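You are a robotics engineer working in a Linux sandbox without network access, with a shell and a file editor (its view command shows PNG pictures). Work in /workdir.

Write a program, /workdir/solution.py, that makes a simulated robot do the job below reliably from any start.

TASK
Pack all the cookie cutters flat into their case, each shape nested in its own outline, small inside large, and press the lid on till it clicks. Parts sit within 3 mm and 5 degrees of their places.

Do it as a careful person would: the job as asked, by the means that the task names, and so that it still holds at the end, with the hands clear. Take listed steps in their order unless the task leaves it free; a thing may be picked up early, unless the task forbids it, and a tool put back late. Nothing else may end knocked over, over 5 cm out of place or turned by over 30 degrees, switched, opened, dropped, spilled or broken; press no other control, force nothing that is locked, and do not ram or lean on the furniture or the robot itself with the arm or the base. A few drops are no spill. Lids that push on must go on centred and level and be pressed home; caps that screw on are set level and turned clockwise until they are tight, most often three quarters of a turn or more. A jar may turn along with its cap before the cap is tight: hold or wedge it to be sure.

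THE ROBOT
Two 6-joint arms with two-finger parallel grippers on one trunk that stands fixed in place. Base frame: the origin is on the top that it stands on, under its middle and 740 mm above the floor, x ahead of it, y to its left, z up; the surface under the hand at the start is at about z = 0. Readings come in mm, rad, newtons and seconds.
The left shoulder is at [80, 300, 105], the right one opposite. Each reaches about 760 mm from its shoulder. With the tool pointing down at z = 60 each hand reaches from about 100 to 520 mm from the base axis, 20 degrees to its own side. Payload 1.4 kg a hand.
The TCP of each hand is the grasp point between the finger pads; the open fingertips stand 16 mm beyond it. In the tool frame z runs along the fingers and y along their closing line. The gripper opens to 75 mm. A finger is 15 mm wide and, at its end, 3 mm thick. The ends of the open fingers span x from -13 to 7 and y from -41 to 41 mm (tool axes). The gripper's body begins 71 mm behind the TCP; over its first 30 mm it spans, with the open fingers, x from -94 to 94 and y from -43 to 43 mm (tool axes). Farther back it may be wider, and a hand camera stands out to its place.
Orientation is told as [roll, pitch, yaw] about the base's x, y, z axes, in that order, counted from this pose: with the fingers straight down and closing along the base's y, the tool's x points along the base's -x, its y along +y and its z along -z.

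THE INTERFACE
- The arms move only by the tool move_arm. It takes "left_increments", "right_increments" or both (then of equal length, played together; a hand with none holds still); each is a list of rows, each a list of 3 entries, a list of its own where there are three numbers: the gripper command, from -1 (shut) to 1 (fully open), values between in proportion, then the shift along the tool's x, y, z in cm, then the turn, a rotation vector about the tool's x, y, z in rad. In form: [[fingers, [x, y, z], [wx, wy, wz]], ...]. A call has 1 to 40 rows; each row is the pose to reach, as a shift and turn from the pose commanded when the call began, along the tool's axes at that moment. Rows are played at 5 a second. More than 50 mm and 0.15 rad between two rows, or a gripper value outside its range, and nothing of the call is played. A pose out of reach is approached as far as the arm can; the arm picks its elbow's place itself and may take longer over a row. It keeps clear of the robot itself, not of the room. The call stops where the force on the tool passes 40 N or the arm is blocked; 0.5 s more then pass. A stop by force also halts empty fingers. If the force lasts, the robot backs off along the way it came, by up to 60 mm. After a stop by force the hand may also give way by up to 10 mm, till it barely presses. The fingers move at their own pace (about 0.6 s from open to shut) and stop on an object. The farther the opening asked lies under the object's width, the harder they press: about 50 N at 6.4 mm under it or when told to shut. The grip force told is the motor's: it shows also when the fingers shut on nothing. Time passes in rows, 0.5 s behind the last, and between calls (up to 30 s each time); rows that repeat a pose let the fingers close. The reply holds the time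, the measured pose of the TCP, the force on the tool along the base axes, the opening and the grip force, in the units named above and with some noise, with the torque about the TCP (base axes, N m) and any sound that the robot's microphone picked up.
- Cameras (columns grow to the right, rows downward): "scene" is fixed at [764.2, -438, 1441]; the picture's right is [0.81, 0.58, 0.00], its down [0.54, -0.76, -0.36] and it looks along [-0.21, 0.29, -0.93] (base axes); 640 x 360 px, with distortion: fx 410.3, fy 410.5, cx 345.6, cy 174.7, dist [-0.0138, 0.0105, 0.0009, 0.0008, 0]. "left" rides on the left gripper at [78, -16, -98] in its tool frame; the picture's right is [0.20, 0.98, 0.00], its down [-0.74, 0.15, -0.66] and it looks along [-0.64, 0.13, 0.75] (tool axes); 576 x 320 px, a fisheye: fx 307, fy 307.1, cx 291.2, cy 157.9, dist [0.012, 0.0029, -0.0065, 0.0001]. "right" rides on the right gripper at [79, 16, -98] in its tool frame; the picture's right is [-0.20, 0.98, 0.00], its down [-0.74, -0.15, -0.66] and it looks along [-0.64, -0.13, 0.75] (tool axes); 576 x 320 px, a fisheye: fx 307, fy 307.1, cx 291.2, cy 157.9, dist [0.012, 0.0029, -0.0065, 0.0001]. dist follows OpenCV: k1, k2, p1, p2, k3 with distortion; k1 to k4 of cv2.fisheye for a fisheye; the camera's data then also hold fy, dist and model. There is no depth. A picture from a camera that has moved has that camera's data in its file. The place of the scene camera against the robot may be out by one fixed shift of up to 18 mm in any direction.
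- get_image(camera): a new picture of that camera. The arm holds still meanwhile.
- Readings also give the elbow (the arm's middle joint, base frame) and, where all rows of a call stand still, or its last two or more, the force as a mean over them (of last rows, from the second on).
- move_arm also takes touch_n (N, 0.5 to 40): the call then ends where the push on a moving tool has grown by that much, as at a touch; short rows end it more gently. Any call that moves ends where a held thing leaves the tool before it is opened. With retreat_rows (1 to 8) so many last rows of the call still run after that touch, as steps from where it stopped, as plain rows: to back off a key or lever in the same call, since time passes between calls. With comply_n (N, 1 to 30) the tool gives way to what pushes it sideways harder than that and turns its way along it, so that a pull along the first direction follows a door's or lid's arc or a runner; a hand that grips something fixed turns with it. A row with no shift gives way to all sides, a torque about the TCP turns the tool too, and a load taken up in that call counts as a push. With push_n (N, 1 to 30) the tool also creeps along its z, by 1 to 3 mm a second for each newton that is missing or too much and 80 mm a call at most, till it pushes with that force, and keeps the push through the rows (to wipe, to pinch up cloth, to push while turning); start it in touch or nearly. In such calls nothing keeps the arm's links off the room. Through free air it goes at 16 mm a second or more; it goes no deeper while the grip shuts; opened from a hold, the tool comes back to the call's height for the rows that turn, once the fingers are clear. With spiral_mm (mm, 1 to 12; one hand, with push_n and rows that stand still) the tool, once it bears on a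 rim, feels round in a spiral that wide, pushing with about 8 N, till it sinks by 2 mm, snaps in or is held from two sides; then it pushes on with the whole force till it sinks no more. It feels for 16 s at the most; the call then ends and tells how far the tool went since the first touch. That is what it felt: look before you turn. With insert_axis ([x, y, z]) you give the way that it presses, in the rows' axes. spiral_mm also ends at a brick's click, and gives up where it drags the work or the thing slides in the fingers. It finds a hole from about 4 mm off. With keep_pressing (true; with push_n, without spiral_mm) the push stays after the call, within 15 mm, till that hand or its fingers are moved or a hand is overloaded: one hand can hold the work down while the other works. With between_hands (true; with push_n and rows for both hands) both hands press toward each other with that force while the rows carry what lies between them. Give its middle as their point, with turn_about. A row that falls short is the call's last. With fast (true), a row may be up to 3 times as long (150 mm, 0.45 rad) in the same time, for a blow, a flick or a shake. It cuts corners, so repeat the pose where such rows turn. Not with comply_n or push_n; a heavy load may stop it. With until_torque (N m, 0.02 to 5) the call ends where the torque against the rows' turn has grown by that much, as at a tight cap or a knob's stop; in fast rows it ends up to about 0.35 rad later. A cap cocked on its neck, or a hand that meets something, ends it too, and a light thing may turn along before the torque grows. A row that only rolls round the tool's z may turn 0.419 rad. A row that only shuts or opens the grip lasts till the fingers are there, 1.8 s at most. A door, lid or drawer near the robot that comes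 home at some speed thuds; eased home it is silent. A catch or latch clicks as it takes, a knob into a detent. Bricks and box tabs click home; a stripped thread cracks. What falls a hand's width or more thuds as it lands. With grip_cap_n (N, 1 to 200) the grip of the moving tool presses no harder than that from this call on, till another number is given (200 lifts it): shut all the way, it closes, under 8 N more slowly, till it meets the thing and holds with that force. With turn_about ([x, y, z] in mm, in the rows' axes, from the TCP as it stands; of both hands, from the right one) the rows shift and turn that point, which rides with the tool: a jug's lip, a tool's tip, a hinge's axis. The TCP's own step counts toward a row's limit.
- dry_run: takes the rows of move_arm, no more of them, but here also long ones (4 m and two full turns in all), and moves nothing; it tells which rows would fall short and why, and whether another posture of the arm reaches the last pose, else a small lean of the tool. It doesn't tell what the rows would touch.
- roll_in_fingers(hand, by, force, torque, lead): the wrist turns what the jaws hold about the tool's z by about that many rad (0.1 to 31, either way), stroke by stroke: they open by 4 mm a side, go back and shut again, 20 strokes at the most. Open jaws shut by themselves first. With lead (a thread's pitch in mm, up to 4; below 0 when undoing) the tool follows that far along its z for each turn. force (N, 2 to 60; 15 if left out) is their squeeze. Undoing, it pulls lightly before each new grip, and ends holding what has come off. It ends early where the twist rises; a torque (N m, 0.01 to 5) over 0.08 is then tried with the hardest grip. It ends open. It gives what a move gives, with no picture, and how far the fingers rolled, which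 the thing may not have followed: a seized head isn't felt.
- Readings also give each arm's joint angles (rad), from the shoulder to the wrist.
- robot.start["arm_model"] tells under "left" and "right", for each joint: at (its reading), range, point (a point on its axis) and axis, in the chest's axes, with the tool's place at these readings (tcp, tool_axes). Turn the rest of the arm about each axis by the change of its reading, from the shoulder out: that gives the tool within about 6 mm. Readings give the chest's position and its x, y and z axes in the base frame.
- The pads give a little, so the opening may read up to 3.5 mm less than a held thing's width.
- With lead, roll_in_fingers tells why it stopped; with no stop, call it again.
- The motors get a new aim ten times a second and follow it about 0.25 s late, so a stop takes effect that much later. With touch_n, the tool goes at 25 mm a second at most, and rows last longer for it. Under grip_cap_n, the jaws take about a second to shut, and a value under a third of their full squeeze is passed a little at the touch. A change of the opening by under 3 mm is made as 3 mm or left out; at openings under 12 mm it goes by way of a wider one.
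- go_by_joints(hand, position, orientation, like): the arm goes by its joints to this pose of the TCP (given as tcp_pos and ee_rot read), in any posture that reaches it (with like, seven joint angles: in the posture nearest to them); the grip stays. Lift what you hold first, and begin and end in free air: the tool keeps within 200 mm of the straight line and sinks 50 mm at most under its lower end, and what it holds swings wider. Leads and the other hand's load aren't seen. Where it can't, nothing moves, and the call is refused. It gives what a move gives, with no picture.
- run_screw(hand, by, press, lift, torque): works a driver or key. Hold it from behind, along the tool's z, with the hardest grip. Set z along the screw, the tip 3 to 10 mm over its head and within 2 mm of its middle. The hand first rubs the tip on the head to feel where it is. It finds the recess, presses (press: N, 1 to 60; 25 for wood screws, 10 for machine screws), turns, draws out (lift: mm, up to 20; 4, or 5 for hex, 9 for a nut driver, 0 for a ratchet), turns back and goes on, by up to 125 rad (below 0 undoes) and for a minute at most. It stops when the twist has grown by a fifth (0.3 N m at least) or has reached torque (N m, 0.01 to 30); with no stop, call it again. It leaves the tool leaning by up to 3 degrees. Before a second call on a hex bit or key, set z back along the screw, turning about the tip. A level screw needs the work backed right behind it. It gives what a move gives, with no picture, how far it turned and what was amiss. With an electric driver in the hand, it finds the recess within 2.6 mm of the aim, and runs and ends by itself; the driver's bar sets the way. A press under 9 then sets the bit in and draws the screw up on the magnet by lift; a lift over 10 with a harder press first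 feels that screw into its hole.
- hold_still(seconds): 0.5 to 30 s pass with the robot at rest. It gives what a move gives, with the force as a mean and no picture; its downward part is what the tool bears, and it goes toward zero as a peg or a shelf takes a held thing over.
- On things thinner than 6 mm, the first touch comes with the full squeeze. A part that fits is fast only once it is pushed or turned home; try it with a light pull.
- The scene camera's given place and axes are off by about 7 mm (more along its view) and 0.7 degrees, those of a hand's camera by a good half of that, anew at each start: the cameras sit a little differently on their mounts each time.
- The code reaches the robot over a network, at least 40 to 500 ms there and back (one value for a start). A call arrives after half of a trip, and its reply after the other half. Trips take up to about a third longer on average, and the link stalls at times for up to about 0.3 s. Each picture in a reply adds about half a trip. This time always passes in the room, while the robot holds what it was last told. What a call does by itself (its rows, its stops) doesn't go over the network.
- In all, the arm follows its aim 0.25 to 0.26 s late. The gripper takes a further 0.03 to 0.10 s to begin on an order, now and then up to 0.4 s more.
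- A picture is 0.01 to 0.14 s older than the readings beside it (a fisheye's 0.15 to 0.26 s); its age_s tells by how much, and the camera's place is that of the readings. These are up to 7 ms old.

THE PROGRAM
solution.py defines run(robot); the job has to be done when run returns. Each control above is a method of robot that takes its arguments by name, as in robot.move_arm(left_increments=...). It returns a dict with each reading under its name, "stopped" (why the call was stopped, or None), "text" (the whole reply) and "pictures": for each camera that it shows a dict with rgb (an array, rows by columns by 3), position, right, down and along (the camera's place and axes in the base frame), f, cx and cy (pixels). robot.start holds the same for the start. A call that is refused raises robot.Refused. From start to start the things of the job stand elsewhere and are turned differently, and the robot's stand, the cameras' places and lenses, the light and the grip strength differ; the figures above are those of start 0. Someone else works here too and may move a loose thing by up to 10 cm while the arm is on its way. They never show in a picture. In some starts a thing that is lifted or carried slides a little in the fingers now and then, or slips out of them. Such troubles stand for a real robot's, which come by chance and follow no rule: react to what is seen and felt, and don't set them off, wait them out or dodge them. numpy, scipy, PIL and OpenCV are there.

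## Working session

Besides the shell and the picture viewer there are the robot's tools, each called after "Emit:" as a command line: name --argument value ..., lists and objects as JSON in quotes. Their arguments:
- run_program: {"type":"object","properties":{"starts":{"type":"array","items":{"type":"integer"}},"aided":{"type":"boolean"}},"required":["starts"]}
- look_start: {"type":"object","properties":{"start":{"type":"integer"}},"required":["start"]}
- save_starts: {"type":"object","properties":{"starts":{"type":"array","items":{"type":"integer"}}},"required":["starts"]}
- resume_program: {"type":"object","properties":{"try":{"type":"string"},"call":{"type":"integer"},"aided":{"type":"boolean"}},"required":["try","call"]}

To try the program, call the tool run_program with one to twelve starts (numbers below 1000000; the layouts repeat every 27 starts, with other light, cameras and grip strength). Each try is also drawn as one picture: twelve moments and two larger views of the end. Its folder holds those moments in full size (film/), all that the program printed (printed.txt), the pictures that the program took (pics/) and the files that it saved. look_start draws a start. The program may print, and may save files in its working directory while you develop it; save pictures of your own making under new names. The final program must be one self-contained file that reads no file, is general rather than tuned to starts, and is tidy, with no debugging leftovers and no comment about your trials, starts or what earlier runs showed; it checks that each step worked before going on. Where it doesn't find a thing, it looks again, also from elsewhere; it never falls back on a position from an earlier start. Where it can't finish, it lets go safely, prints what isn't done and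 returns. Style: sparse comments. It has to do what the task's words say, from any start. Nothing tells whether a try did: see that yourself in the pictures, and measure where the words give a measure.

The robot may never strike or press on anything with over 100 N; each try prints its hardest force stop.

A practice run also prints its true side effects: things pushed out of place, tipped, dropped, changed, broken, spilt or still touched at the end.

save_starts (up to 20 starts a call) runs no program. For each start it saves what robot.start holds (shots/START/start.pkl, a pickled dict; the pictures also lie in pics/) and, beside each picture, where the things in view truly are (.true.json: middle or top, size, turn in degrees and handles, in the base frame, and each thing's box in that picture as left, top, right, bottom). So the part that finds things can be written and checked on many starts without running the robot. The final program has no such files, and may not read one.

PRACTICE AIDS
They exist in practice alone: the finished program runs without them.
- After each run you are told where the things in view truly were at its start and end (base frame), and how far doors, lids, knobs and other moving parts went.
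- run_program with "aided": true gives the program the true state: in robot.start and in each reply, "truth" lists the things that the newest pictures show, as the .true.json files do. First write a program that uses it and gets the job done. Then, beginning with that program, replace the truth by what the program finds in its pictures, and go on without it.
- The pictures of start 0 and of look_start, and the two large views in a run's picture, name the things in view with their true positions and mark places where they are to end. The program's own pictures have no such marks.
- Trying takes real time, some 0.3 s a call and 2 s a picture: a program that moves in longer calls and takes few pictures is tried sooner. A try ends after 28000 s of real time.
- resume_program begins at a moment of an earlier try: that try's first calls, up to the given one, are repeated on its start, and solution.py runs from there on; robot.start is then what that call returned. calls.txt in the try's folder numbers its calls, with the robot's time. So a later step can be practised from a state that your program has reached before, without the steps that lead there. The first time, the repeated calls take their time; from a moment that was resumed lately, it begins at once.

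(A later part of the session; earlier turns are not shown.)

```bash
cd /workdir && cat src/40_kin.py src/50_arm.py src/60_table.py
```

```text
# ---------------------------------------------------------------- the arms

SHOULDER, UPPER_ARM, FOREARM, FOREARM_BEND, WRIST = 20., 264., 252.2, .2402, 73.9
TCP = np.array([44.1, 0., 166.3])
DOWN = pose(turn=(0, PI, 0))


class Chain:
    """Kinematics of an arm, with the joints of both arms counted like those of the right one."""

    def __init__(self, start, side):
        model = start['arm_model'][side]
        self.base = np.array(start['chest position']) + np.r_[model['point'][0][:2], model['point'][1][2]]
        limits = np.array(model['range'])[[0, 1, 3, 4, 5, 6]] - np.array([0, 0, 0, 0, PI / 2, 0])[:, None]
        if side == 'left':
            limits[0] = -limits[0, ::-1]
        self.low, self.high = limits.T
        self.low[2] = FOREARM_BEND + .1

    def joints(self, q):
        """Places of the elbow, the wrist's first joint and its middle."""
        a = np.array([q[1], q[1] + q[2] - FOREARM_BEND, q[1] + q[2] + q[3]])
        links = np.array([UPPER_ARM, FOREARM, WRIST])
        r = SHOULDER + np.cumsum(links * np.sin(a))
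        return self.base + np.c_[r * np.cos(q[0]), r * np.sin(q[0]), np.cumsum(links * np.cos(a))]

    def forward(self, q):
        T = (pose(self.joints(q)[2], (0, 0, q[0])) @ pose(turn=(0, q[1] + q[2] + q[3], 0))
             @ pose(turn=(q[4], 0, 0)) @ pose(turn=(0, 0, q[5])))
        T[:3, 3] += T[:3, :3] @ TCP
        return T

    def inverse(self, T):
        """Joint angles for a pose; the elbow stays just short of straight where it is too far."""
        w = apply(T, -TCP) - self.base
        swing = np.arctan2(w[1], w[0])
        M = flat(0, 0, -swing)[:3, :3] @ T[:3, :3]
        pitch = np.arctan2(M[0, 2], M[2, 2]) % (2 * PI)
        r, z = np.hypot(*w[:2]) - SHOULDER - WRIST * np.sin(pitch), w[2] - WRIST * np.cos(pitch)
        bend = np.arccos(np.clip((r * r + z * z - UPPER_ARM ** 2 - FOREARM ** 2) / (2 * UPPER_ARM * FOREARM), -1, .989))
        lift = np.arctan2(r, z) - np.arctan2(FOREARM * np.sin(bend), UPPER_ARM + FOREARM * np.cos(bend))
        return np.array([swing, lift, bend + FOREARM_BEND, pitch - lift - bend - FOREARM_BEND,
                         -np.arcsin(np.clip(M[1, 2], -1, 1)), np.arctan2(M[1, 0], M[1, 1])])

    def jacobian(self, q):
        """Shift and turn of the tool, in its own axes, for each joint."""
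        back = inv(self.forward(q))
        return np.array([twist(back @ self.forward(q + 1e-5 * e)) for e in np.eye(6)]).T / 1e-5

    def margin(self, q):
        """How far the joints stay from their ends and the elbow from straight."""
        return min((q - self.low).min(), (self.high - q).min(), (q[2] - FOREARM_BEND - .12) / 2)


def read_pose(reply, side):
    T = pose(reply[side + '_tcp_pos'])
    T[:3, :3] = Rotation.from_euler('xyz', reply[side + '_ee_rot']).as_matrix() @ DOWN[:3, :3]
    return T


class Joints:
    """Drives an arm by its joint angles, allowing for the friction and the play of its gears."""

    PLAY = np.array([2.6, 0, 0, 0, 0, 0]) / 1000
    GAIN = np.array([.6, .8, 1.1, .45, .4, .6])
    SCATTER = np.array([2.5, 3., 2.8, 1.2, 1.5, 2.5]) / 1000
    STIFFNESS = np.array([80, 80, 80, 12, 10, 10]) * 1000

    def __init__(self, robot, side):
        self.robot, self.side, self.chain = robot, side, Chain(robot.start, side)
        self.drag = np.array([[4, 14, 9, 9, 8, 8], [4, 19, 19, 9, 8, 8]]) / 1000
        self.stick = np.array([[5, 25, 12, 10, 13, 15], [5, 31, 22, 11, 13, 15]]) / 1000
        self.opening, self.q, self.heard = 75., np.zeros(6), ''
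        self.read(robot.start)
        self.aim, self.sure = self.motor, False

    def read(self, reply):
        q = np.array(reply[self.side + '_joint angles'])[[0, 1, 3, 4, 5, 6]] - [0, 0, 0, 0, PI / 2, 0]
        if self.side == 'left':
            q *= [-1, 1, 1, 1, -1, -1]
        weight = np.array([10, 10, 10, 1500, 1500, 1500])
        J = self.chain.jacobian(q) * weight[:, None]
        miss = twist(inv(self.chain.forward(q)) @ read_pose(reply, self.side)) * weight
        self.motor = q + np.linalg.solve(J.T @ J + 2000 ** 2 * np.eye(6), J.T @ miss)
        self.q = np.clip(self.q, self.motor - self.PLAY, self.motor + self.PLAY)
        self.width = reply[self.side + '_finger_gap']
        self.heard += ' '.join(line for line in reply.get('text', '').splitlines() if 'heard' in line)
        self.reply = reply

    def balls(self, q):
        """Centres and radii of balls that enclose the arm."""
        hand = apply(self.chain.forward(q), [[-35, 0, -95], [0, 0, 0], [80, 0, -105]])
        line = np.vstack([self.chain.base * [1, 1, 0], self.chain.base, self.chain.joints(q), hand])
        line = np.c_[line, (35, 40, 42, 40, 45, 60, 40, 30)]
        return (line[:-1] + np.linspace(0, 1, 7)[:, None, None] * np.diff(line, axis=0)).reshape(-1, 4)

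    def anchor(self):
        """Makes the commanded pose known again, by an absolute order to stay in place."""
        q = np.clip(self.motor, self.chain.low + [.03, .03, .05, .03, .03, .03], self.chain.high - .03)
        T = self.chain.forward(q)
        angles = Rotation.from_matrix((T @ DOWN)[:3, :3]).as_euler('xyz')
        try:
            self.read(self.robot.go_by_joints(hand=self.side, position=T[:3, 3].tolist(), orientation=angles.tolist(),
                                              like=list(self.reply[self.side + '_joint angles'])))
        except self.robot.Refused:
            log('ANCHOR refused')  #D
            return
        self.aim, self.sure = q, True

    def rows(self, path):
        back, rows, turn = inv(self.chain.forward(self.aim)), [], np.zeros(3)
        for q in path:
            d = twist(back @ self.chain.forward(q))
            turn = min(d[3:], d[3:] - 2 * PI * unit(d[3:]), key=lambda w: norm(w - turn))
            rows.append([self.opening / 37.5 - 1, (d[:3] / 10).tolist(), turn.tolist()])
        return {self.side + '_increments': rows}

    def objection(self, path):
        """What the robot has against a path: None, or 'way', or 'end' if its last pose is at fault."""
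        text = self.robot.dry_run(**self.rows(path[::-(len(path) // 38 + 1)][::-1]))['text']
        log('dry', text[:200], quiet=True) if 'short' in text else 0  #D
        return None if 'short' not in text else 'end' if 'no clear posture' in text else 'way'

    def play(self, path, **options):
        """Plays joint angles as rows and tells whether they ran to their end."""
        for k in range(0, len(path), 24):
            part = np.clip(path[k:k + 24], self.chain.low + .002, self.chain.high - .002)
            self.read(self.robot.move_arm(**self.rows(part), **options))
            self.aim = part[-1]
            if self.reply['stopped'] or 'out of reach' in self.reply['text'] or 'short' in self.reply['text']:
                log('STOP', self.reply['text'].split('_elbow')[-1].replace('\n', ' ')[:400])  #D
                self.aim, self.sure = self.motor, False
                return False
        return True

    def grip(self, opening, **options):
        self.opening = min(opening, 75.)
        self.play([self.aim], **options)

    def spaced(self, path, step, careful=True):
        """The path after its first point, cut into rows of at most step mm."""
        fine = [a + (b - a) * k / 4 for a, b in zip(path, path[1:]) for k in range(4)] + path[-1:]
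        poses = [self.chain.forward(q) for q in fine]
        sizes = [max(np.multiply(gap(A, B), (1, 330))) for A, B in zip(poses, poses[1:])]
        # Quick moves of a stretched arm read as a large force.
        sizes = np.maximum(sizes, [np.abs(b - a)[1:3].max() * 300 / max(a[2] - FOREARM_BEND, .15) * careful
                                   for a, b in zip(fine, fine[1:])])
        length = np.r_[0, np.cumsum(sizes) + 1e-6 * np.arange(1, len(fine))]
        marks = np.linspace(0, length[-1], int(length[-1] / step) + 2)[1:]
        return list(np.array([np.interp(marks, length, column) for column in np.array(fine).T]).T)

    def follow(self, path, step=38., free=True, **options):
        """Runs through joint angles, leading each joint by its friction, which it learns in free air."""
        link, way, legs, joint = self.q, np.zeros(6), [[self.aim]], np.arange(6)
        for q in path:
            change = q - link
            if (change * way < -.002)[1:3].any():  # a heavy joint has to arrive before it turns back
                legs.append(legs[-1][-1:])
            way = np.where(np.abs(change) > .002, np.sign(change), way)
            link = np.where(np.abs(change) > .002, q, link)
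            legs[-1].append(q + way * (self.drag[(way < 0).astype(int), joint] + self.PLAY))
        self.q = self.q - 10 * way
        done = self.play([q for leg in legs for q in self.spaced(leg, step) + leg[-1:] * 2], **options)
        log('follow', (self.q - path[-1]) * 1000, way.astype(int), quiet=True)  #D
        if done and free:
            short = (path[-1] - self.q) * way * (np.abs(change) > .008)
            self.drag[(way < 0).astype(int), joint] += np.clip(.3 * short, -.003, .003)
        return done

    def pressed(self, q, force):
        """The order that makes the tool bear down with that force where it rests at q."""
        return q - force * self.chain.jacobian(q)[:3].T @ self.chain.forward(q)[2, :3] / self.STIFFNESS

    def nudge(self, change, free=True):
        """Shifts joints by small angles with one pulse just past their static friction."""
        before, sign, way, joint = self.motor, np.sign(change), (change < 0).astype(int), np.arange(6)
        turn = np.where(change != 0, self.q + change + sign * self.PLAY - before, 0)
        push = sign * self.stick[way, joint] + turn / self.GAIN
        if not self.play(self.spaced([self.aim, before + push], 46., False) + [before + turn] * 2):
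            raise Trouble('the arm was stopped')
        short = (before + turn - self.motor) * sign * free
        log('nudge', turn * 1000, (self.motor - before) * 1000, self.stick[way, joint] * abs(sign) * 1000, quiet=True)  #D
        self.stick[way, joint] = np.clip(self.stick[way, joint] + np.clip(.6 * short / self.GAIN, -.006, .005), 0, .06)

    def best_nudge(self, J, miss):
        """The joint shifts that best undo a weighted miss, given that each shift scatters."""
        best, least, size = np.zeros(6), dot(miss, miss), dot(J.T, J.T)
        for used in itertools.product((False, True), repeat=6):
            used = np.array(used)
            if used.any():
                A, change = J[:, used], np.zeros(6)
                change[used] = np.linalg.solve(A.T @ A + np.diag(.012 * size[used] + 1), A.T @ miss)
                cost = norm(J @ change - miss) ** 2 + dot(size, used * self.SCATTER ** 2 + .012 * change ** 2)
                if cost < least:
                    best, least = change, cost
        return best


FINGER = np.array([[16, -7.1, 5.5, 2.1], [-15.2, -30, 8, 6.2], [-49.8, -47, 8.3, 20.5], [-63.7, -64, 9.7, 24]])


def finger_solids(side, width):
    """A finger as three wedges, in the tool's frame."""
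    cuts = np.array([[[x, side * (width / 2 + .8 + y), z] for x in (back, front) for y in (0, thick)]
                     for z, back, front, thick in FINGER])
    return np.concatenate([cuts[:-1], cuts[1:]], axis=1)


class Arm(Joints):
    """An arm that learns from its camera how its true pose differs from the readings.

    The state of the Kalman filter: joint offsets (6), sag under load (3), the
    camera's seat (6), and x, y, yaw of the case (3) and of one other thing (3).
    """

    SLOT = {'case': slice(15, 18), 'thing': slice(18, 21)}

    def __init__(self, robot, side):
        super().__init__(robot, side)
        self.state = np.r_[np.zeros(6), .018, -.03, .03, np.zeros(12)]
        self.cover = np.diag(np.r_[.02, [.04] * 5, .012, .025, .03, [4.] * 3, [.007] * 3, [1e3] * 6] ** 2)
        self.seat, self.seated = pose((79, 16 if side == 'right' else -16, -98)), False
        self.last_look, self.tips_seen = self.q, False

    def offsets(self, q, state):
        elbow, wrist, hand = norm((self.chain.joints(q) - self.chain.base)[:, :2]) * np.r_[np.sign(q[1] + .08), 1, 1]
        hand += 55 * np.sin(q[1] + q[2] + q[3])
        load = [(hand + .8 * wrist + 1.2 * elbow) / 1000 - .6, (hand + .8 * wrist - 1.8 * elbow) / 1000 - .35,
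                (hand - wrist) / 1000]
        return state[:6] + np.r_[0, state[6:9] * load, 0, 0]

    def tool(self, q=None, state=None):
        q, state = self.q if q is None else q, self.state if state is None else state
        return self.chain.forward(q + self.offsets(q, state))

    def mount(self, state=None):
        state = self.state if state is None else state
        return pose(state[9:12], state[12:15]) @ self.seat

    def camera(self):
        return self.tool() @ self.mount()

    def angles(self, T):
        """The readings at which the tool truly has pose T."""
        q = self.chain.inverse(T)
        return q - self.offsets(q - self.state[:6], self.state)

    def margin(self, T):
        """How far the joints stay from their ends at pose T, both truly and as they read."""
        return min(self.chain.margin(self.angles(T)), (self.chain.inverse(T)[2] - FOREARM_BEND - .1) / 2)

    def loosen(self):
        """Allows for a change of the joints' offsets, as under a new load."""
        self.cover[:6, :6] += np.diag([.002, .008, .008, .012, .008, .008]) ** 2

    def look(self):
        """A picture of the hand's camera, with the gripper marked as blocking it."""
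        view = View(self.robot.get_image(camera=self.side)['pictures'][self.side])
        if not self.seated:
            self.seat, self.seated = inv(read_pose(self.reply, self.side)) @ view.told, True
        solids = np.vstack([finger_solids(side, self.width) for side in (-1, 1)])
        mask = view.paint(apply(inv(self.mount()), solids))
        mask[PALM_ROW + 3:, 100:480] = 1
        view.blocked = cv2.dilate(mask, np.ones((7, 7), np.uint8)).astype(np.float32)
        view.mount, view.slot = self.mount(), (self.width / 2 + 2) * (self.width > 28)
        moved = np.abs(self.q - self.last_look).sum()
        self.cover[:6, :6] += np.eye(6) * .002 ** 2 * moved
        self.last_look = self.q
        return view

    def correct(self, predict, noise, gate):
        """One iterated Kalman step; predict gives the miss for a state."""
        state = self.state
        for _ in range(3):
            miss = predict(state)
            J = np.array([predict(state + 1e-5 * e) - miss for e in np.eye(len(state))]).T / 1e-5
            S = J @ self.cover @ J.T + noise(J)
            miss = miss + J @ (self.state - state)
            K = np.linalg.solve(S, J @ self.cover).T
            state = self.state - K @ miss
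        if miss @ np.linalg.solve(S, miss) > gate ** 2:
            return False
        self.state, self.cover = state, self.cover - K @ S @ K.T
        return True

    def find_fingertips(self, view):
        """Learns the camera's seat from where the fingertips show."""
        tips, seen = [], []
        for side in (-1, 1):
            solids = finger_solids(side, self.width)
            tips.append(solids[0, :4].mean(0))
            tip = view.pixel(apply(inv(self.mount()), tips[-1]))
            u, v = (tip - [20, 16]).astype(int)
            shape = view.paint(apply(inv(self.mount()), solids), (u, v), (40, 44), 8).astype(np.float32)
            shape = cv2.GaussianBlur(cv2.resize(shape, (40, 44), interpolation=cv2.INTER_AREA), (0, 0), .8)
            window = view.rgb[v - 22:v + 66, u - 22:u + 62].max(2)
            score = cv2.matchTemplate(-np.minimum(window, np.percentile(window, 45)), shape, cv2.TM_CCOEFF_NORMED)
            _, best, _, at = cv2.minMaxLoc(cv2.resize(score, None, fx=10, fy=10, interpolation=cv2.INTER_CUBIC))
            if best < .95:
                return False
            seen.append(tip + (np.array(at) + .5) / 10 - 22.5)
        return self.correct(lambda state: (view.pixel(apply(inv(self.mount(state)), tips)) - seen).ravel(),
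                            lambda J: np.eye(4) * .6 ** 2, 5)

    def place_of(self, slot, state=None):
        return flat(*(self.state if state is None else state)[self.SLOT[slot]])

    def learn(self, slot, fit, fresh=False):
        """Takes in the sight of a thing that stands flat on the table, and tells where it is."""
        def miss(state):
            return twist(inv(fit.place) @ inv(self.tool(self.q, state) @ self.mount(state)) @ self.place_of(slot, state))

        def noise(J):
            play = J[:, :6] * np.array([3, 1, 1, 1.5, 2, 2]) / 1000
            floor = np.array([.3, .3, .6, .006, .006, .004]) ** 2
            return 3 * np.linalg.inv(fit.information) + np.diag(floor) + play @ play.T

        if fresh or not self.correct(miss, noise, 6):
            T, part = self.camera() @ fit.place, self.SLOT[slot]
            self.state[part] = T[0, 3], T[1, 3], yaw_of(T)
            self.cover[part] = self.cover[:, part] = 0
            self.cover[part, part] = np.diag([100., 100., .3]) ** 2
            self.correct(miss, noise, 6)
        return self.place_of(slot)

    def miss(self, point, goal, q=None):
        """How a frame that rides on the tool lies off a goal, along and about the goal's axes."""
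        return twist(inv(goal) @ self.tool(q) @ point)

    def trim(self, point, goal, tolerance, tries=4):
        """Nudges on till the readings have the frame within the tolerance of the goal."""
        for _ in range(tries):
            now = self.miss(point, goal)
            if norm(now / tolerance) < 1:
                break
            J = np.array([self.miss(point, goal, self.q + 1e-5 * e) - now for e in np.eye(6)]).T / 1e-5
            now[2] = np.clip(now[2], -7, 7)
            change = self.best_nudge(J / np.c_[tolerance], -now / tolerance)
            if not change.any():
                break
            self.nudge(change * min(1, .04 / np.abs(change).max()))

    def shoulder_turn(self, T, drop):
        """The change of the joints that lowers pose T by the shoulder alone."""
        return np.eye(6)[1] * drop / (norm(T[:2, 3] - self.chain.base[:2]) - SHOULDER)

    def swung(self, T, rise):
        return self.tool(self.q - self.shoulder_turn(T, rise)) @ inv(self.tool()) @ T

    def sink(self, point, goal):
        """Brings a frame to the goal's height by the shoulder alone, in short steps, unless the other joints yield."""
        start = self.q
        for attempt in range(5):
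            height = self.miss(point, goal)[2]
            yielded = gap(self.tool(np.r_[self.q[0], start[1], self.q[2:]]), self.tool(start))[0]
            if abs(height) < 1.2 or height > 0 and yielded > 1.5:
                break
            self.nudge(self.shoulder_turn(goal, min(height, 4.)), free=attempt == 0)


# ---------------------------------------------------------------- the scene picture

CELL = 3.
GRID = np.stack(np.meshgrid(np.arange(-420, 1020, CELL), np.arange(-900, 900, CELL), indexing='ij'), -1)


def disc(size):
    return cv2.getStructuringElement(cv2.MORPH_ELLIPSE, (int(size / CELL) | 1,) * 2)


def morph(mask, operation, size):
    return cv2.morphologyEx(mask.astype(np.uint8), operation, disc(size)) > 0


def ring_mean(image, inner, outer):
    span = np.arange(-(outer // CELL), outer // CELL + 1) * CELL
    radius = np.hypot(span, span[:, None])
    kernel = ((radius >= inner) & (radius <= outer)).astype(np.float32)
    return cv2.filter2D(image.astype(np.float32), -1, kernel / kernel.sum())


def blobs(mask):
    count, labels = cv2.connectedComponents(mask.astype(np.uint8))
    return [labels == k for k in range(1, count)]


def cell(xy):
    return tuple(np.moveaxis(np.clip((xy - GRID[0, 0]) / CELL + .5, 0, np.array(GRID.shape[:2]) - 1).astype(int), -1, 0))


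class TopView:
    """The scene picture seen from straight above, sorted by colour against the table's own."""

    def __init__(self, view, balls):
        X = apply(inv(view.told), np.dstack([GRID, GRID[..., 0] * 0 + HEIGHT / 2]))
        uv = view.pixel(X)
        shown = view.inside(uv) & (X[..., 2] > 0)
        logs = np.log(cv2.remap(view.rgb, uv.astype(np.float32), None, cv2.INTER_LINEAR) + 10)
        tones = np.dstack([logs[..., 0] - logs[..., 1], logs[..., 1], logs[..., 2] - logs[..., 1]])
        front = shown & (np.abs(GRID - [330, 0]) < [270, 420]).all(-1)
        front &= tones @ [2, 0, 1] < np.percentile(tones[front] @ [2, 0, 1], 55)
        tones -= np.median(tones[front], axis=0)
        plain = shown & (np.abs(tones[..., 0]) < .11) & (np.abs(tones[..., 2]) < .15)
        main = morph(morph(plain & (tones[..., 0] < .085), cv2.MORPH_OPEN, 30), cv2.MORPH_CLOSE, 110)
        hull = cv2.convexHull(cv2.findNonZero(np.uint8(max(blobs(main), key=np.sum))))
        self.top = cv2.fillConvexPoly(np.zeros(main.shape, np.uint8), hull, 1) > 0
        weight = (plain & self.top).astype(np.float32)[..., None] + 1e-4
        tones -= cv2.blur(tones * weight, (51, 51)) / cv2.blur(weight, (51, 51))[..., None]
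        red, light, blue = np.moveaxis(tones * shown[..., None], -1, 0)
        self.bare = shown & self.top & (np.abs(red) < .08) & (np.abs(blue) < .1) & (np.abs(light + .1) < .3)
        self.light = light
        outside = cv2.distanceTransform(np.uint8(~self.top), cv2.DIST_L2, 3) * CELL
        self.overhang = outside * np.where(shown, 1, .3)
        self.inks = {'red': ramp(red, .15, .35) * ramp(blue, -.12, 0) * ramp(red - blue, .05, .15),
                     'yellow': ramp(-blue, .08, .25) * ramp(red, .03, .12),
                     'blue': ramp(blue, .12, .3) * ramp(-red, -.15, -.05),
                     'white': ramp(light + red, .08, .25) * ramp(red, .02, .07) * ramp(blue, -.1, -.02)}
        self.hidden = np.zeros(main.shape, np.uint8)
        eye = view.told[:3, 3]
        for x, y, z, radius in balls:
            scale = eye[2] / (eye[2] - z)
            at = (eye[:2] + ([x, y] - eye[:2]) * scale - GRID[0, 0]) / CELL
            cv2.circle(self.hidden, (int(at[1]), int(at[0])), int((radius * scale + 10) / CELL), 1, -1)
        self.hidden = (self.hidden > 0) | ~shown
        self.lid = self.find_square(ramp(red, .3, .5), LID_HALF)
        self.case = self.find_square(ramp(light + 2 * red, .12, .3) * ramp(-red, -.55, -.4), CASE_HALF)

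    def find_square(self, ink, half):
        """The pose of the square of that size that the ink fills best, and how well it does."""
        ink = np.where(self.hidden, .3, ink * self.top).astype(np.float32)
        span = np.arange(-54, 55) * CELL
        local, best = np.stack(np.meshgrid(span, span, indexing='ij'), -1), (None, 0.)
        for yaw in np.arange(0, PI / 2, PI / 48):
            size = np.abs(local @ flat(0, 0, yaw)[:2, :2]).max(-1) - half
            inside, outside = size < 0, (size >= 0) & (size < 18)
            score = cv2.filter2D(ink, -1, np.float32(inside / inside.sum() - .6 * outside / outside.sum()))
            if score.max() > best[1]:
                best = flat(*GRID.reshape(-1, 2)[score.argmax()], yaw), score.max()
        return best

    def cutters(self, covered):
        """Level and place of each coloured ring outside the covered area."""
        free = morph(self.top, cv2.MORPH_ERODE, 50) & ~covered & ~self.hidden
        around, found = ring_mean(self.bare, 40, 52), []
        for level, colour in enumerate(COLOURS):
            ink = self.inks[colour] * ~covered
            score = ring_mean(ink, 0, 36 - 4 * level) - ring_mean(ink, 42 - 4 * level, 54 - 4 * level)
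            score = cv2.GaussianBlur(score, (0, 0), 2)
            ok = free & (score > .13) & (score == cv2.dilate(score, disc(80))) & (around > .3)
            if colour == 'white':
                ok &= (around > .6) & (ring_mean(self.light, 14, 21) > ring_mean(self.light, 0, 8) + .1)
            found += [(level, xy) for xy in GRID[ok] if all(norm(xy - other) > 40 for _, other in found)]
        return found
```

```bash
cd /workdir && cat src/62_plan.py
```

```text
# ---------------------------------------------------------------- what stands where

POLE = np.array([[15 - .28 * z, 0, z, 42 if z < 50 else 31] for z in range(0, 900, 20)])
PAD = pose((-2, 0, 12))
GRIP_HEIGHT = 14.


def hand_pose(x, y, z, yaw, tilt, roll=0.):
    """The tool with the middle of its pads at x, y, z, its fingers leaning toward the yaw."""
    return flat(x, y, yaw, z) @ pose(turn=(0, -tilt, 0)) @ flat(0, 0, roll) @ DOWN @ inv(PAD)


@functools.lru_cache(None)
def spans(shape, level):
    """Where the pads can go on a cutter's outside, closing along y, and the width there."""
    P = dense(outline_of(shape, level), 40)
    middle, first, count = {'star': (0, 0, 10), 'heart': (-2.55, PI / 4, 4),
                            'round': (0, 0, 24), 'square': (0, 0, 4)}[shape]
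    found = []
    for yaw in first + np.arange(count) * 2 * PI / count:
        T = flat(0, middle, yaw)
        x, y = ((P - T[:2, 3]) @ T[:2, :2]).T
        y = y[np.abs(x) < 7.5]
        found.append((T @ flat(0, (y.max() + y.min()) / 2), y.max() - y.min()))
    return found


@functools.lru_cache(None)
def bites(shape, level):
    """Where the pads can go on one wall, closing along x from its outside in, and its thickness under them."""
    P, found = outline_of(shape, level), []
    edges, inward = np.roll(P, -1, 0) - P, grown(P, -1) - P
    long = norm(edges) > 22
    for at, way in zip(np.r_[P, (P + edges / 2)[long]], np.r_[inward, edges[long, ::-1] * [-1, 1]]):
        T = flat(*at, np.arctan2(way[1], way[0]))
        x, y = ((np.r_[dense(P, 40), dense(grown(P, -WALL), 40)] - at) @ T[:2, :2]).T
        x = x[(np.abs(y) < 6.6) & (x < 15)]
        if np.ptp(x) < 6.5:
            found.append((T @ flat(x.min(), 0), np.ptp(x)))
    return found


@functools.lru_cache(None)
def hand_points(side, width):
    """Points on the hand in the tool's frame, each with the room that it wants."""
    rows = []
    for z in (16, 11, 6, 0, -7, -15, -26, -38, -50, -64):
        back, front, thick = (np.interp(-z, -FINGER[:, 0], FINGER[:, k]) for k in (1, 2, 3))
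        rows += [(x, way * (width / 2 + y), z, 2.5 + max(-z, 0) / 16)
                 for x in np.linspace(back, front, 3 + (z < -20) * 2) for y in (0, thick + .8) for way in (-1, 1)]
    rows += [(x, y, z, 6) for x in np.linspace(-94, 15, 7) for y in np.linspace(-43, 43, 5) for z in (-71, -101)
             if abs(y) > 40 or x in (-94, 15)]
    aside = 17.5 if side == 'right' else -17.5
    return np.array(rows + [(86, aside, -107, 23), (55, aside / 2, -115, 18), (-44, 0, -130, 45), (-44, 0, -166, 45)])


class Grip:
    """A way to take a thing: its pose in the tool's frame before and after the fingers shut."""

    def __init__(self, cost, before, width, opening, after=None, run_up=0., dip=0.):
        self.cost, self.width, self.opening, self.dip = cost, width, min(opening, 75.), dip
        self.open, self.shut, self.back = before, before if after is None else after, pose((0, 0, -run_up))


def best_first(grips):
    return sorted((grip for grip in grips if grip.cost < np.inf), key=lambda grip: grip.cost)[:30]


class Cutter:
    """A cutter; its shape is known once a hand's camera has seen it."""

    def __init__(self, level, place, shape=None):
        self.level, self.place, self.shape, self.faulty = level, place, shape, False

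    @property
    def body(self):
        return cutter_body(self.shape, self.level)

    @property
    def outline(self):
        return outline_of(self.shape, self.level)

    @property
    def radius(self):
        return norm(self.outline).max() if self.shape else 39 - 4.5 * self.level

    def __str__(self):
        return f'{SIZES[self.level]} {self.shape or COLOURS[self.level]} cutter'


class Lid:
    shape, radius = 'lid', LID_HALF * 2 ** .5
    outline = dense(square(LID_HALF), 8)

    def __init__(self, place):
        self.place, self.body = place, lid_body()

    def __str__(self):
        return 'lid'


class Table:
    """The things on the table. Packed cutters are told in the case's frame, from the innermost on."""

    def __init__(self):
        self.case = self.lid = self.top = None
        self.loose, self.nests = [], {shape: [] for shape in POCKETS}
        self.shifts, self.trust, self.empty_spots = [], {'case': .35, 'lid': .35}, []

    def shift(self):
        """What is to be added to places in the scene picture."""
        return np.median(self.shifts, axis=0) if self.shifts else np.zeros(2)

    def covers(self, xy, margin=0.):
        covered = np.zeros(xy.shape[:-1], bool)
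        for place, half in ((self.lid, LID_HALF), (self.case, CASE_HALF)):
            if place is not None:
                covered |= np.abs((xy - place[:2, 3]) @ place[:2, :2]).max(-1) < half + margin
        return covered

    def update(self, top):
        """Takes in a scene picture; what it hides stays as it was."""
        self.top, shift = top, self.shift()
        for name, (place, share) in (('lid', top.lid), ('case', top.case)):
            known = getattr(self, name)
            if share > self.trust[name]:
                self.trust[name], place = min(share, .68), flat(*shift) @ place
                if known is None:
                    setattr(self, name, place)
                elif norm((place - known)[:2, 3]) > 28:
                    log('scene moves', name, share, place[:2, 3], known[:2, 3])  #D
                    setattr(self, name, flat(*place[:2, 3], yaw_of(known) + wrap(yaw_of(place) - yaw_of(known), PI / 2)))
        spots = [(level, xy + shift) for level, xy in top.cutters(self.covers(GRID + shift, 12))]
        empty, kept = morph(top.bare, cv2.MORPH_ERODE, 30) & ~top.hidden, []
        for cutter in self.loose:
            at = cutter.place[:2, 3]
            same = [spot for spot in spots if spot[0] == cutter.level and norm(spot[1] - at) < 32]
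            if same and not cutter.shape:
                cutter.place = flat(*same[0][1])
            spots = [spot for spot in spots if all(spot is not other for other in same)]
            if same or not empty[cell(at - shift)]:
                kept.append(cutter)
        self.loose = kept + [Cutter(level, flat(*xy)) for level, xy in spots
                             if not any(c.level == level and norm(c.place[:2, 3] - xy) < 25 for c in self.empty_spots)]

    def add(self, thing, place):
        thing.place = place
        if thing.shape == 'lid':
            self.lid = place
        else:
            self.loose.append(thing)

    def remove(self, thing):
        if thing.shape == 'lid':
            self.lid = None
        else:
            self.loose.remove(thing)

    def missing(self, level):
        """The shapes of that size that are still to be packed."""
        return [shape for shape, nest in self.nests.items()
                if (level < 3 or shape == 'round') and all(cutter.level != level for cutter in nest)]

    def due(self, cutter):
        """Whether all the smaller ones of its shape are well packed."""
        return not (any(cutter.shape in self.missing(level) for level in range(cutter.level + 1, 4))
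                    or any(inner.faulty for inner in self.nests[cutter.shape]))

    def unpack(self, shape):
        """Counts the outermost cutter of a nest as loose again."""
        cutter = self.nests[shape].pop()
        cutter.faulty = False
        self.add(cutter, self.case @ cutter.place)
        return cutter

    def seat(self, shape, turns=0):
        return flat(*POCKETS[shape], turns * 2 * PI / SYMMETRY[shape], CASE_FLOOR)

    def under(self, cutter, place):
        """The cutter and what it surrounds at that place."""
        inside = [c for c in self.loose if c.level > cutter.level and norm((c.place - place)[:2, 3]) < 8]
        in_pocket = norm((place - self.case @ self.seat(cutter.shape))[:2, 3]) < 8
        return [cutter] + inside + [cutter.shape] * int(in_pocket)

    def room(self, X, skip=()):
        """How far points stay from the table and from the things on it."""
        z = X[:, 2]
        discs = [(*c.place[:2, 3], c.radius, c.place[2, 3] + HEIGHT) for c in self.loose if c not in skip]
        discs += [(*(self.case @ nest[-1].place)[:2, 3], nest[-1].radius, CASE_FLOOR + HEIGHT)
                  for shape, nest in self.nests.items() if nest and shape not in skip]
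        room = z + 1000 * ('table' in skip)
        if 'case' not in skip:
            out = np.abs(apply(inv(self.case), X)[:, :2]).max(1) - CASE_HALF
            room = np.min([room, np.maximum(np.abs(out + 1.5) - 1.5, z - CASE_RIM), np.maximum(out, z - CASE_RIDGE + 2)], 0)
        if self.lid is not None and 'lid' not in skip:
            out = np.abs(apply(inv(self.lid), X)[:, :2]).max(1) - LID_HALF
            room = np.minimum(room, np.maximum(out, z - self.lid[2, 3] - LID_TOP))
            if 'knob' not in skip:
                discs.append((*self.lid[:2, 3], KNOB_RADIUS, self.lid[2, 3] + KNOB_TOP))
        if discs:
            x, y, radius, top = np.array(discs).T
            room = np.minimum(room, np.maximum(np.hypot(X[:, :1] - x, X[:, 1:2] - y) - radius, X[:, 2:] - top).min(1))
        return room


class Planner:
    """Rates poses of the working arm and finds ways between them."""

    TRAVEL_HEIGHT = 52.

    def __init__(self, arm, idle, table):
        self.arm, self.idle, self.table = arm, idle, table
        self.shunned = []
        self.carry()

    def carry(self, grasp=np.eye(4), outline=np.zeros((0, 2))):
        self.load = np.c_[apply(grasp, np.c_[outline, outline[:, 0] * 0]), outline[:, 0] * 0 + 5]

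    def polar(self, xy):
        d = xy - self.arm.chain.base[:2]
        return np.arctan2(d[1], d[0]), norm(d)

    def points(self, T, width):
        P = np.vstack([hand_points(self.arm.side, round(width)), self.load])
        return apply(T, P[:, :3]), P[:, 3]

    def clear_of_robot(self, q, X, want):
        """How far the arm stays from the pole, the other arm and its own foot."""
        tall = np.vstack([POLE, self.idle.balls(self.idle.q)])
        P = np.vstack([np.c_[X, want][want > 4], self.arm.balls(q).reshape(7, 7, 4)[:, 2:4].reshape(-1, 4)])
        tall = tall[norm(tall[:, :3] - X[0]) < 480]
        room = (norm(P[:, None, :3] - tall[:, :3]) - P[:, 3:] - tall[:, 3]).min(initial=99)
        off = X - self.arm.chain.base * [1, 1, 0]
        column = np.maximum(norm(off[:, :2]) - 45, X[:, 2] - 150)
        plate = np.maximum((np.abs(off[:, :2]) - [36, 100]).max(1), X[:, 2] - 20)
        return min(room, (np.minimum(column, plate) - want).min())

    def rate(self, T, width, skip=(), least=.04):
        """The cost of a pose of the tool: infinite where it is out of reach or the hand would touch something."""
        margin = self.arm.margin(T)
        if margin < least:
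            return np.inf
        q, (X, want) = self.arm.angles(T), self.points(T, width)
        hand = slice(len(X) - len(self.load))
        room = min((self.table.room(X[hand], skip) - want[hand]).min(), self.clear_of_robot(q, X, want))
        if room < 0:
            return np.inf
        stretch = ramp(FOREARM_BEND - q[2], -.7, -.2)
        failures = sum(norm(T[:3, 3] - S[:3, 3]) < 25 and gap(T, S)[1] < .35 for S in self.shunned)
        return 2 * ramp(-margin, -.25, 0) ** 2 + 3 * stretch ** 2 + 2 / (1 + room) + self.overhang(X) / 20 + 2 * failures

    def rate_fine(self, T, width, skip):
        """The cost of a pose for fine work, which a stretched elbow spoils."""
        return self.rate(T, width, skip) + 3 * ramp(-self.arm.angles(T)[2], -1.4, -.9)

    def overhang(self, X):
        """How far points stand out beyond the table's edge, where there may be a wall."""
        return self.table.top.overhang[cell(X[:, :2] - self.table.shift())].max()

    def lifted(self, q, rise):
        """Straight up. A stretched elbow stays as it is, and the hand leans a little instead."""
        chain, goal = self.arm.chain, raised(self.arm.tool(q), rise)
        if q[2] > FOREARM_BEND + .9:
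            up = self.arm.angles(goal)
            if chain.margin(up) > .03:
                return up
        up = q.copy()
        for _ in range(2):
            miss = (inv(self.arm.tool(up)) @ goal)[:3, 3]
            up[[1, 3]] += np.linalg.lstsq(chain.jacobian(up)[:3, [1, 3]], miss, rcond=None)[0]
            up[3] = min(up[3], chain.high[3] - .02)
        return up

    def lowest(self, q):
        X, want = self.points(self.arm.tool(q), self.arm.width)
        return (X[:, 2] - np.maximum(want - 6, 0)).min()

    def climb(self, q):
        rise = self.TRAVEL_HEIGHT - self.lowest(q)
        return [q] + [self.lifted(q, h) for h in np.linspace(0, rise, int(rise / 12) + 2)[1:]] if rise > 2 else [q]

    def across(self, stops):
        """Joint angles that pass through the stops and stay level between them."""
        for a, b in zip(stops, stops[1:]):
            low = self.lowest(a), self.lowest(b)
            for s in np.linspace(0, 1, int(np.abs(b - a).max() / .1) + 2)[1:]:
                q = a + s * (b - a)
                yield self.lifted(q, low[0] + s * (low[1] - low[0]) - self.lowest(q)) if s < 1 else q

    def routes(self, start, goal):
        """Clear ways up, across and down; those that keep over the table come first."""
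        up, down, spare = self.climb(start), self.climb(goal)[::-1], []
        allowed = 10 + max(self.overhang(self.points(self.arm.tool(q), 75)[0]) for q in (start, goal))
        for between in itertools.chain([[]], self.detours(up[-1], down[0])):
            path, overhang = [], 0
            for q in self.across([up[-1]] + between + [down[0]]):
                X, want = self.points(self.arm.tool(q), 75)
                path.append(q)
                overhang = max(overhang, self.overhang(X))
                if self.arm.chain.margin(q) < 0 or self.clear_of_robot(q, X, want) < 0:
                    break
            else:
                if overhang < allowed:
                    yield up[1:] + path + down[1:]
                else:
                    spare.append((overhang, up[1:] + path + down[1:]))
        yield from (path for _, path in sorted(spare, key=lambda way: way[0]))

    def detours(self, a, b):
        """Stops for ways that keep nearer to the arm's foot or farther from it. A lid goes edge first, and tilted."""
        base, rolls, tilts = self.arm.chain.base[:2], (0, 1.5, -1.5), (0,)
        if len(self.load) == len(Lid.outline):
            x, y = (self.load[1] - self.load[0])[:2]
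            rolls, tilts = wrap(np.arctan2(y, x), PI / 2) + np.array([0, 1, -1]) * PI / 2, (0, .3, .55)
        for tilt, z, radius, roll in itertools.product(tilts, (85, 130, 180, 250), (240, 160, 145, 130, 330), rolls):
            stops = [self.arm.angles(hand_pose(*base + radius * unit_at(q[0]), z, q[0], tilt, roll)) for q in (a, b)]
            if self.arm.chain.margin(stops[0]) > 0 and self.lowest(stops[0]) > self.TRAVEL_HEIGHT - 8:
                yield stops

    def viewpoints(self, target, rolls=(0, .8, -.8, 1.6, -1.6), heights=(70, 105, 150, 200)):
        """Poses from which the camera has a point in open view, the better ones first."""
        swing, found = self.polar(target[:2])[0], []
        for roll, tilt, z, gaze in itertools.product(rolls, (0, .25, .5, -.3), heights, (.47, .62)):
            T = hand_pose(0, 0, z, swing + roll, tilt)
            eye, ray = apply(T, self.arm.seat[:3, 3]), T[:3, :3] @ [-np.sin(gaze), 0, np.cos(gaze)]
            distance = (target[2] - eye[2]) / ray[2]
            T[:2, 3] += (target - eye - distance * ray)[:2]
            found.append((distance / 100 + 2 * max(gaze + tilt - .5, 0) + .4 * abs(roll) + abs(tilt), T))
        found = [(cost + self.rate(T, 75), T) for cost, T in found]
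        return [T for cost, T in sorted(found, key=lambda f: f[0]) if cost < np.inf]

    def picks(self, cutter, place):
        """Grips across a cutter, the best first. Those that do not suit its pocket cost over 50."""
        tilts = np.array([-.6, -.45, -.3, -.15, 0, .15, .3, .42, .54, .64, .72, .79])

        def costs(rate, at):
            skip = self.table.under(cutter, at)
            return np.array([[rate(at @ T @ hand_pose(0, 0, GRIP_HEIGHT, 0, tilt), min(width + 14, 75), skip)
                              for tilt in tilts] for T, width in spans(cutter.shape, cutter.level)])

        pick = costs(self.rate, place) + 2 * np.abs(tilts)
        put = costs(self.rate_fine, self.table.case @ self.table.seat(cutter.shape))
        put += np.where(np.abs(tilts + .02) < .45, 3 * np.abs(tilts + .1), np.inf)
        kinds = len(put) // SYMMETRY[cutter.shape]
        cost = pick + np.minimum([put[k % kinds::kinds].min(0) for k in range(len(put))], 50)
        found = []
        for k, j in np.argwhere(np.isfinite(cost)):
            T, width = spans(cutter.shape, cutter.level)[k]
            found.append(Grip(cost[k, j], inv(T @ hand_pose(0, 0, GRIP_HEIGHT, 0, tilts[j])), width, width + 16))
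        return best_first(found)

    def pinches(self, cutter):
        """Grips on one wall: from above, or for a far cutter with one finger over the other, which tips it up."""
        place, found = raised(cutter.place, max(-cutter.place[2, 3], 0)), []
        swing, skip = self.polar(place[:2, 3])[0], self.table.under(cutter, place)
        for (wall, thick), side in itertools.product(bites(cutter.shape, cutter.level), (-1, 1)):
            T = wall @ hand_pose(thick / 2, 0, GRIP_HEIGHT + 2, side * PI / 2, 0)
            cost = self.rate(place @ T, 14, skip) + thick / 2 - (place @ T)[2, 3] / 10
            found.append(Grip(cost, inv(T), thick, 14))
            if abs(wrap(yaw_of(place @ wall) - swing)) > .9:
                continue
            for tilt, roll in itertools.product(np.arange(.5, 1.26, .04), (0, .25)):
                sin, cos = np.sin(tilt), np.cos(tilt)
                height = max(HEIGHT - (9.5 + thick * sin) / cos, 2 + 6 * roll)
                depth = (HEIGHT - height) * cos - thick * sin
                opening = max((HEIGHT - height) * sin + thick * cos + 4.5, 13)
                T = pose(turn=(0, -tilt, 0)) @ DOWN @ flat(0, 0, side * (PI / 2 - roll))
                tips = apply(T, [(-1, way * opening / 2, 16) for way in (-1, 1)])
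                T = wall @ pose((2, 0, height) - tips[tips[:, 2].argmin()]) @ T
                cost = self.rate(raised(place @ T, 5), opening, skip) + 60 / max(depth, 1) + 2 * tilt + 6 * roll
                shut = wall @ pose((thick / 2, 0, HEIGHT + 16 - depth)) @ DOWN @ flat(0, 0, side * PI / 2)
                found.append(Grip(cost, inv(T), thick, opening, inv(shut), 21., .045))
        return best_first(found)

    def knob_grips(self, place):
        swing, found = self.polar(place[:2, 3])[0] - yaw_of(place), []
        for roll, tilt in itertools.product(np.arange(-5, 6) * .3, (0, .15, .3, .42, .52, .62, .72, .8)):
            T = hand_pose(0, 0, KNOB_FOOT + 3, swing + roll, tilt) @ pose((0, 0, 8 - 4 * tilt))
            cost = self.rate(place @ T, 60, ['knob'], .07) + 4 * tilt + .3 * abs(roll)
            found.append(Grip(cost, inv(T), 2 * KNOB_RADIUS, 60))
        return best_first(found)

    def knob_pinches(self, place):
        """Grips on the rim of a far knob, with one finger over it and the other under it, up against the stem."""
        (swing, reach), found = self.polar(place[:2, 3]), []
        # A far lid gets the benefit of the doubt until it is seen from close by.
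        hoped = pose(np.r_[-7 * ramp(reach, 700, 760) * unit_at(swing), max(-place[2, 3], 0)]) @ place
        for tilt, side, turn, short in itertools.product((1.28, 1.32), (-1, 1), (0, .12, .24), (3, 7, 11)):
            T = (flat(0, 0, swing - yaw_of(place) - side * turn) @ pose((-short, 0, KNOB_FOOT + 4), (0, -tilt, 0))
                 @ DOWN @ flat(0, 0, side * PI / 2, -16))
            cost = self.rate(hoped @ T, 26, ['lid'], .025) + tilt + turn + short / 2
            found.append(Grip(cost, inv(T), 15, 26, run_up=32.))
        return best_first(found)

    def lane(self, place, grip, home):
        """Poses of the tool that slide the pinched lid toward home, or None."""
        base, (swing, reach), found = self.arm.chain.base[:2], self.polar(place[:2, 3]), []
        outline = np.c_[Lid.outline, np.zeros(len(Lid.outline))]
        least = min(self.table.room(apply(place, outline), ['lid', 'table']).min() - 2, 14)
        allowed = self.overhang(apply(place, outline)) + 5
        for turn, radius in itertools.product(np.arange(-15, 16) * .06, np.arange(reach - 30, 450, -25)):
            places = [flat(*base + (reach + s * s * (radius - reach)) * unit_at(swing + s * turn), yaw_of(place) + s * turn)
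                      for s in np.linspace(0, 1, 15)[1:]]
            swept, left = np.vstack([apply(T, outline) for T in places]), norm(places[-1][:2, 3] - home)
            room = self.table.room(swept, ['lid', 'table']).min()
            if room > least and self.overhang(swept) < allowed and left < norm(place[:2, 3] - home) - 20:
                found.append((60 / max(room, 5) + abs(turn) + max(left, 490) / 25 + 3 * (left > 630), places))
        for _, places in sorted(found, key=lambda f: f[0]):
            poses = [T @ inv(grip.shut) for T in places]
            if all(self.rate(T, grip.width, ['lid'], 0) < np.inf for T in poses):
                return poses
        return None
```

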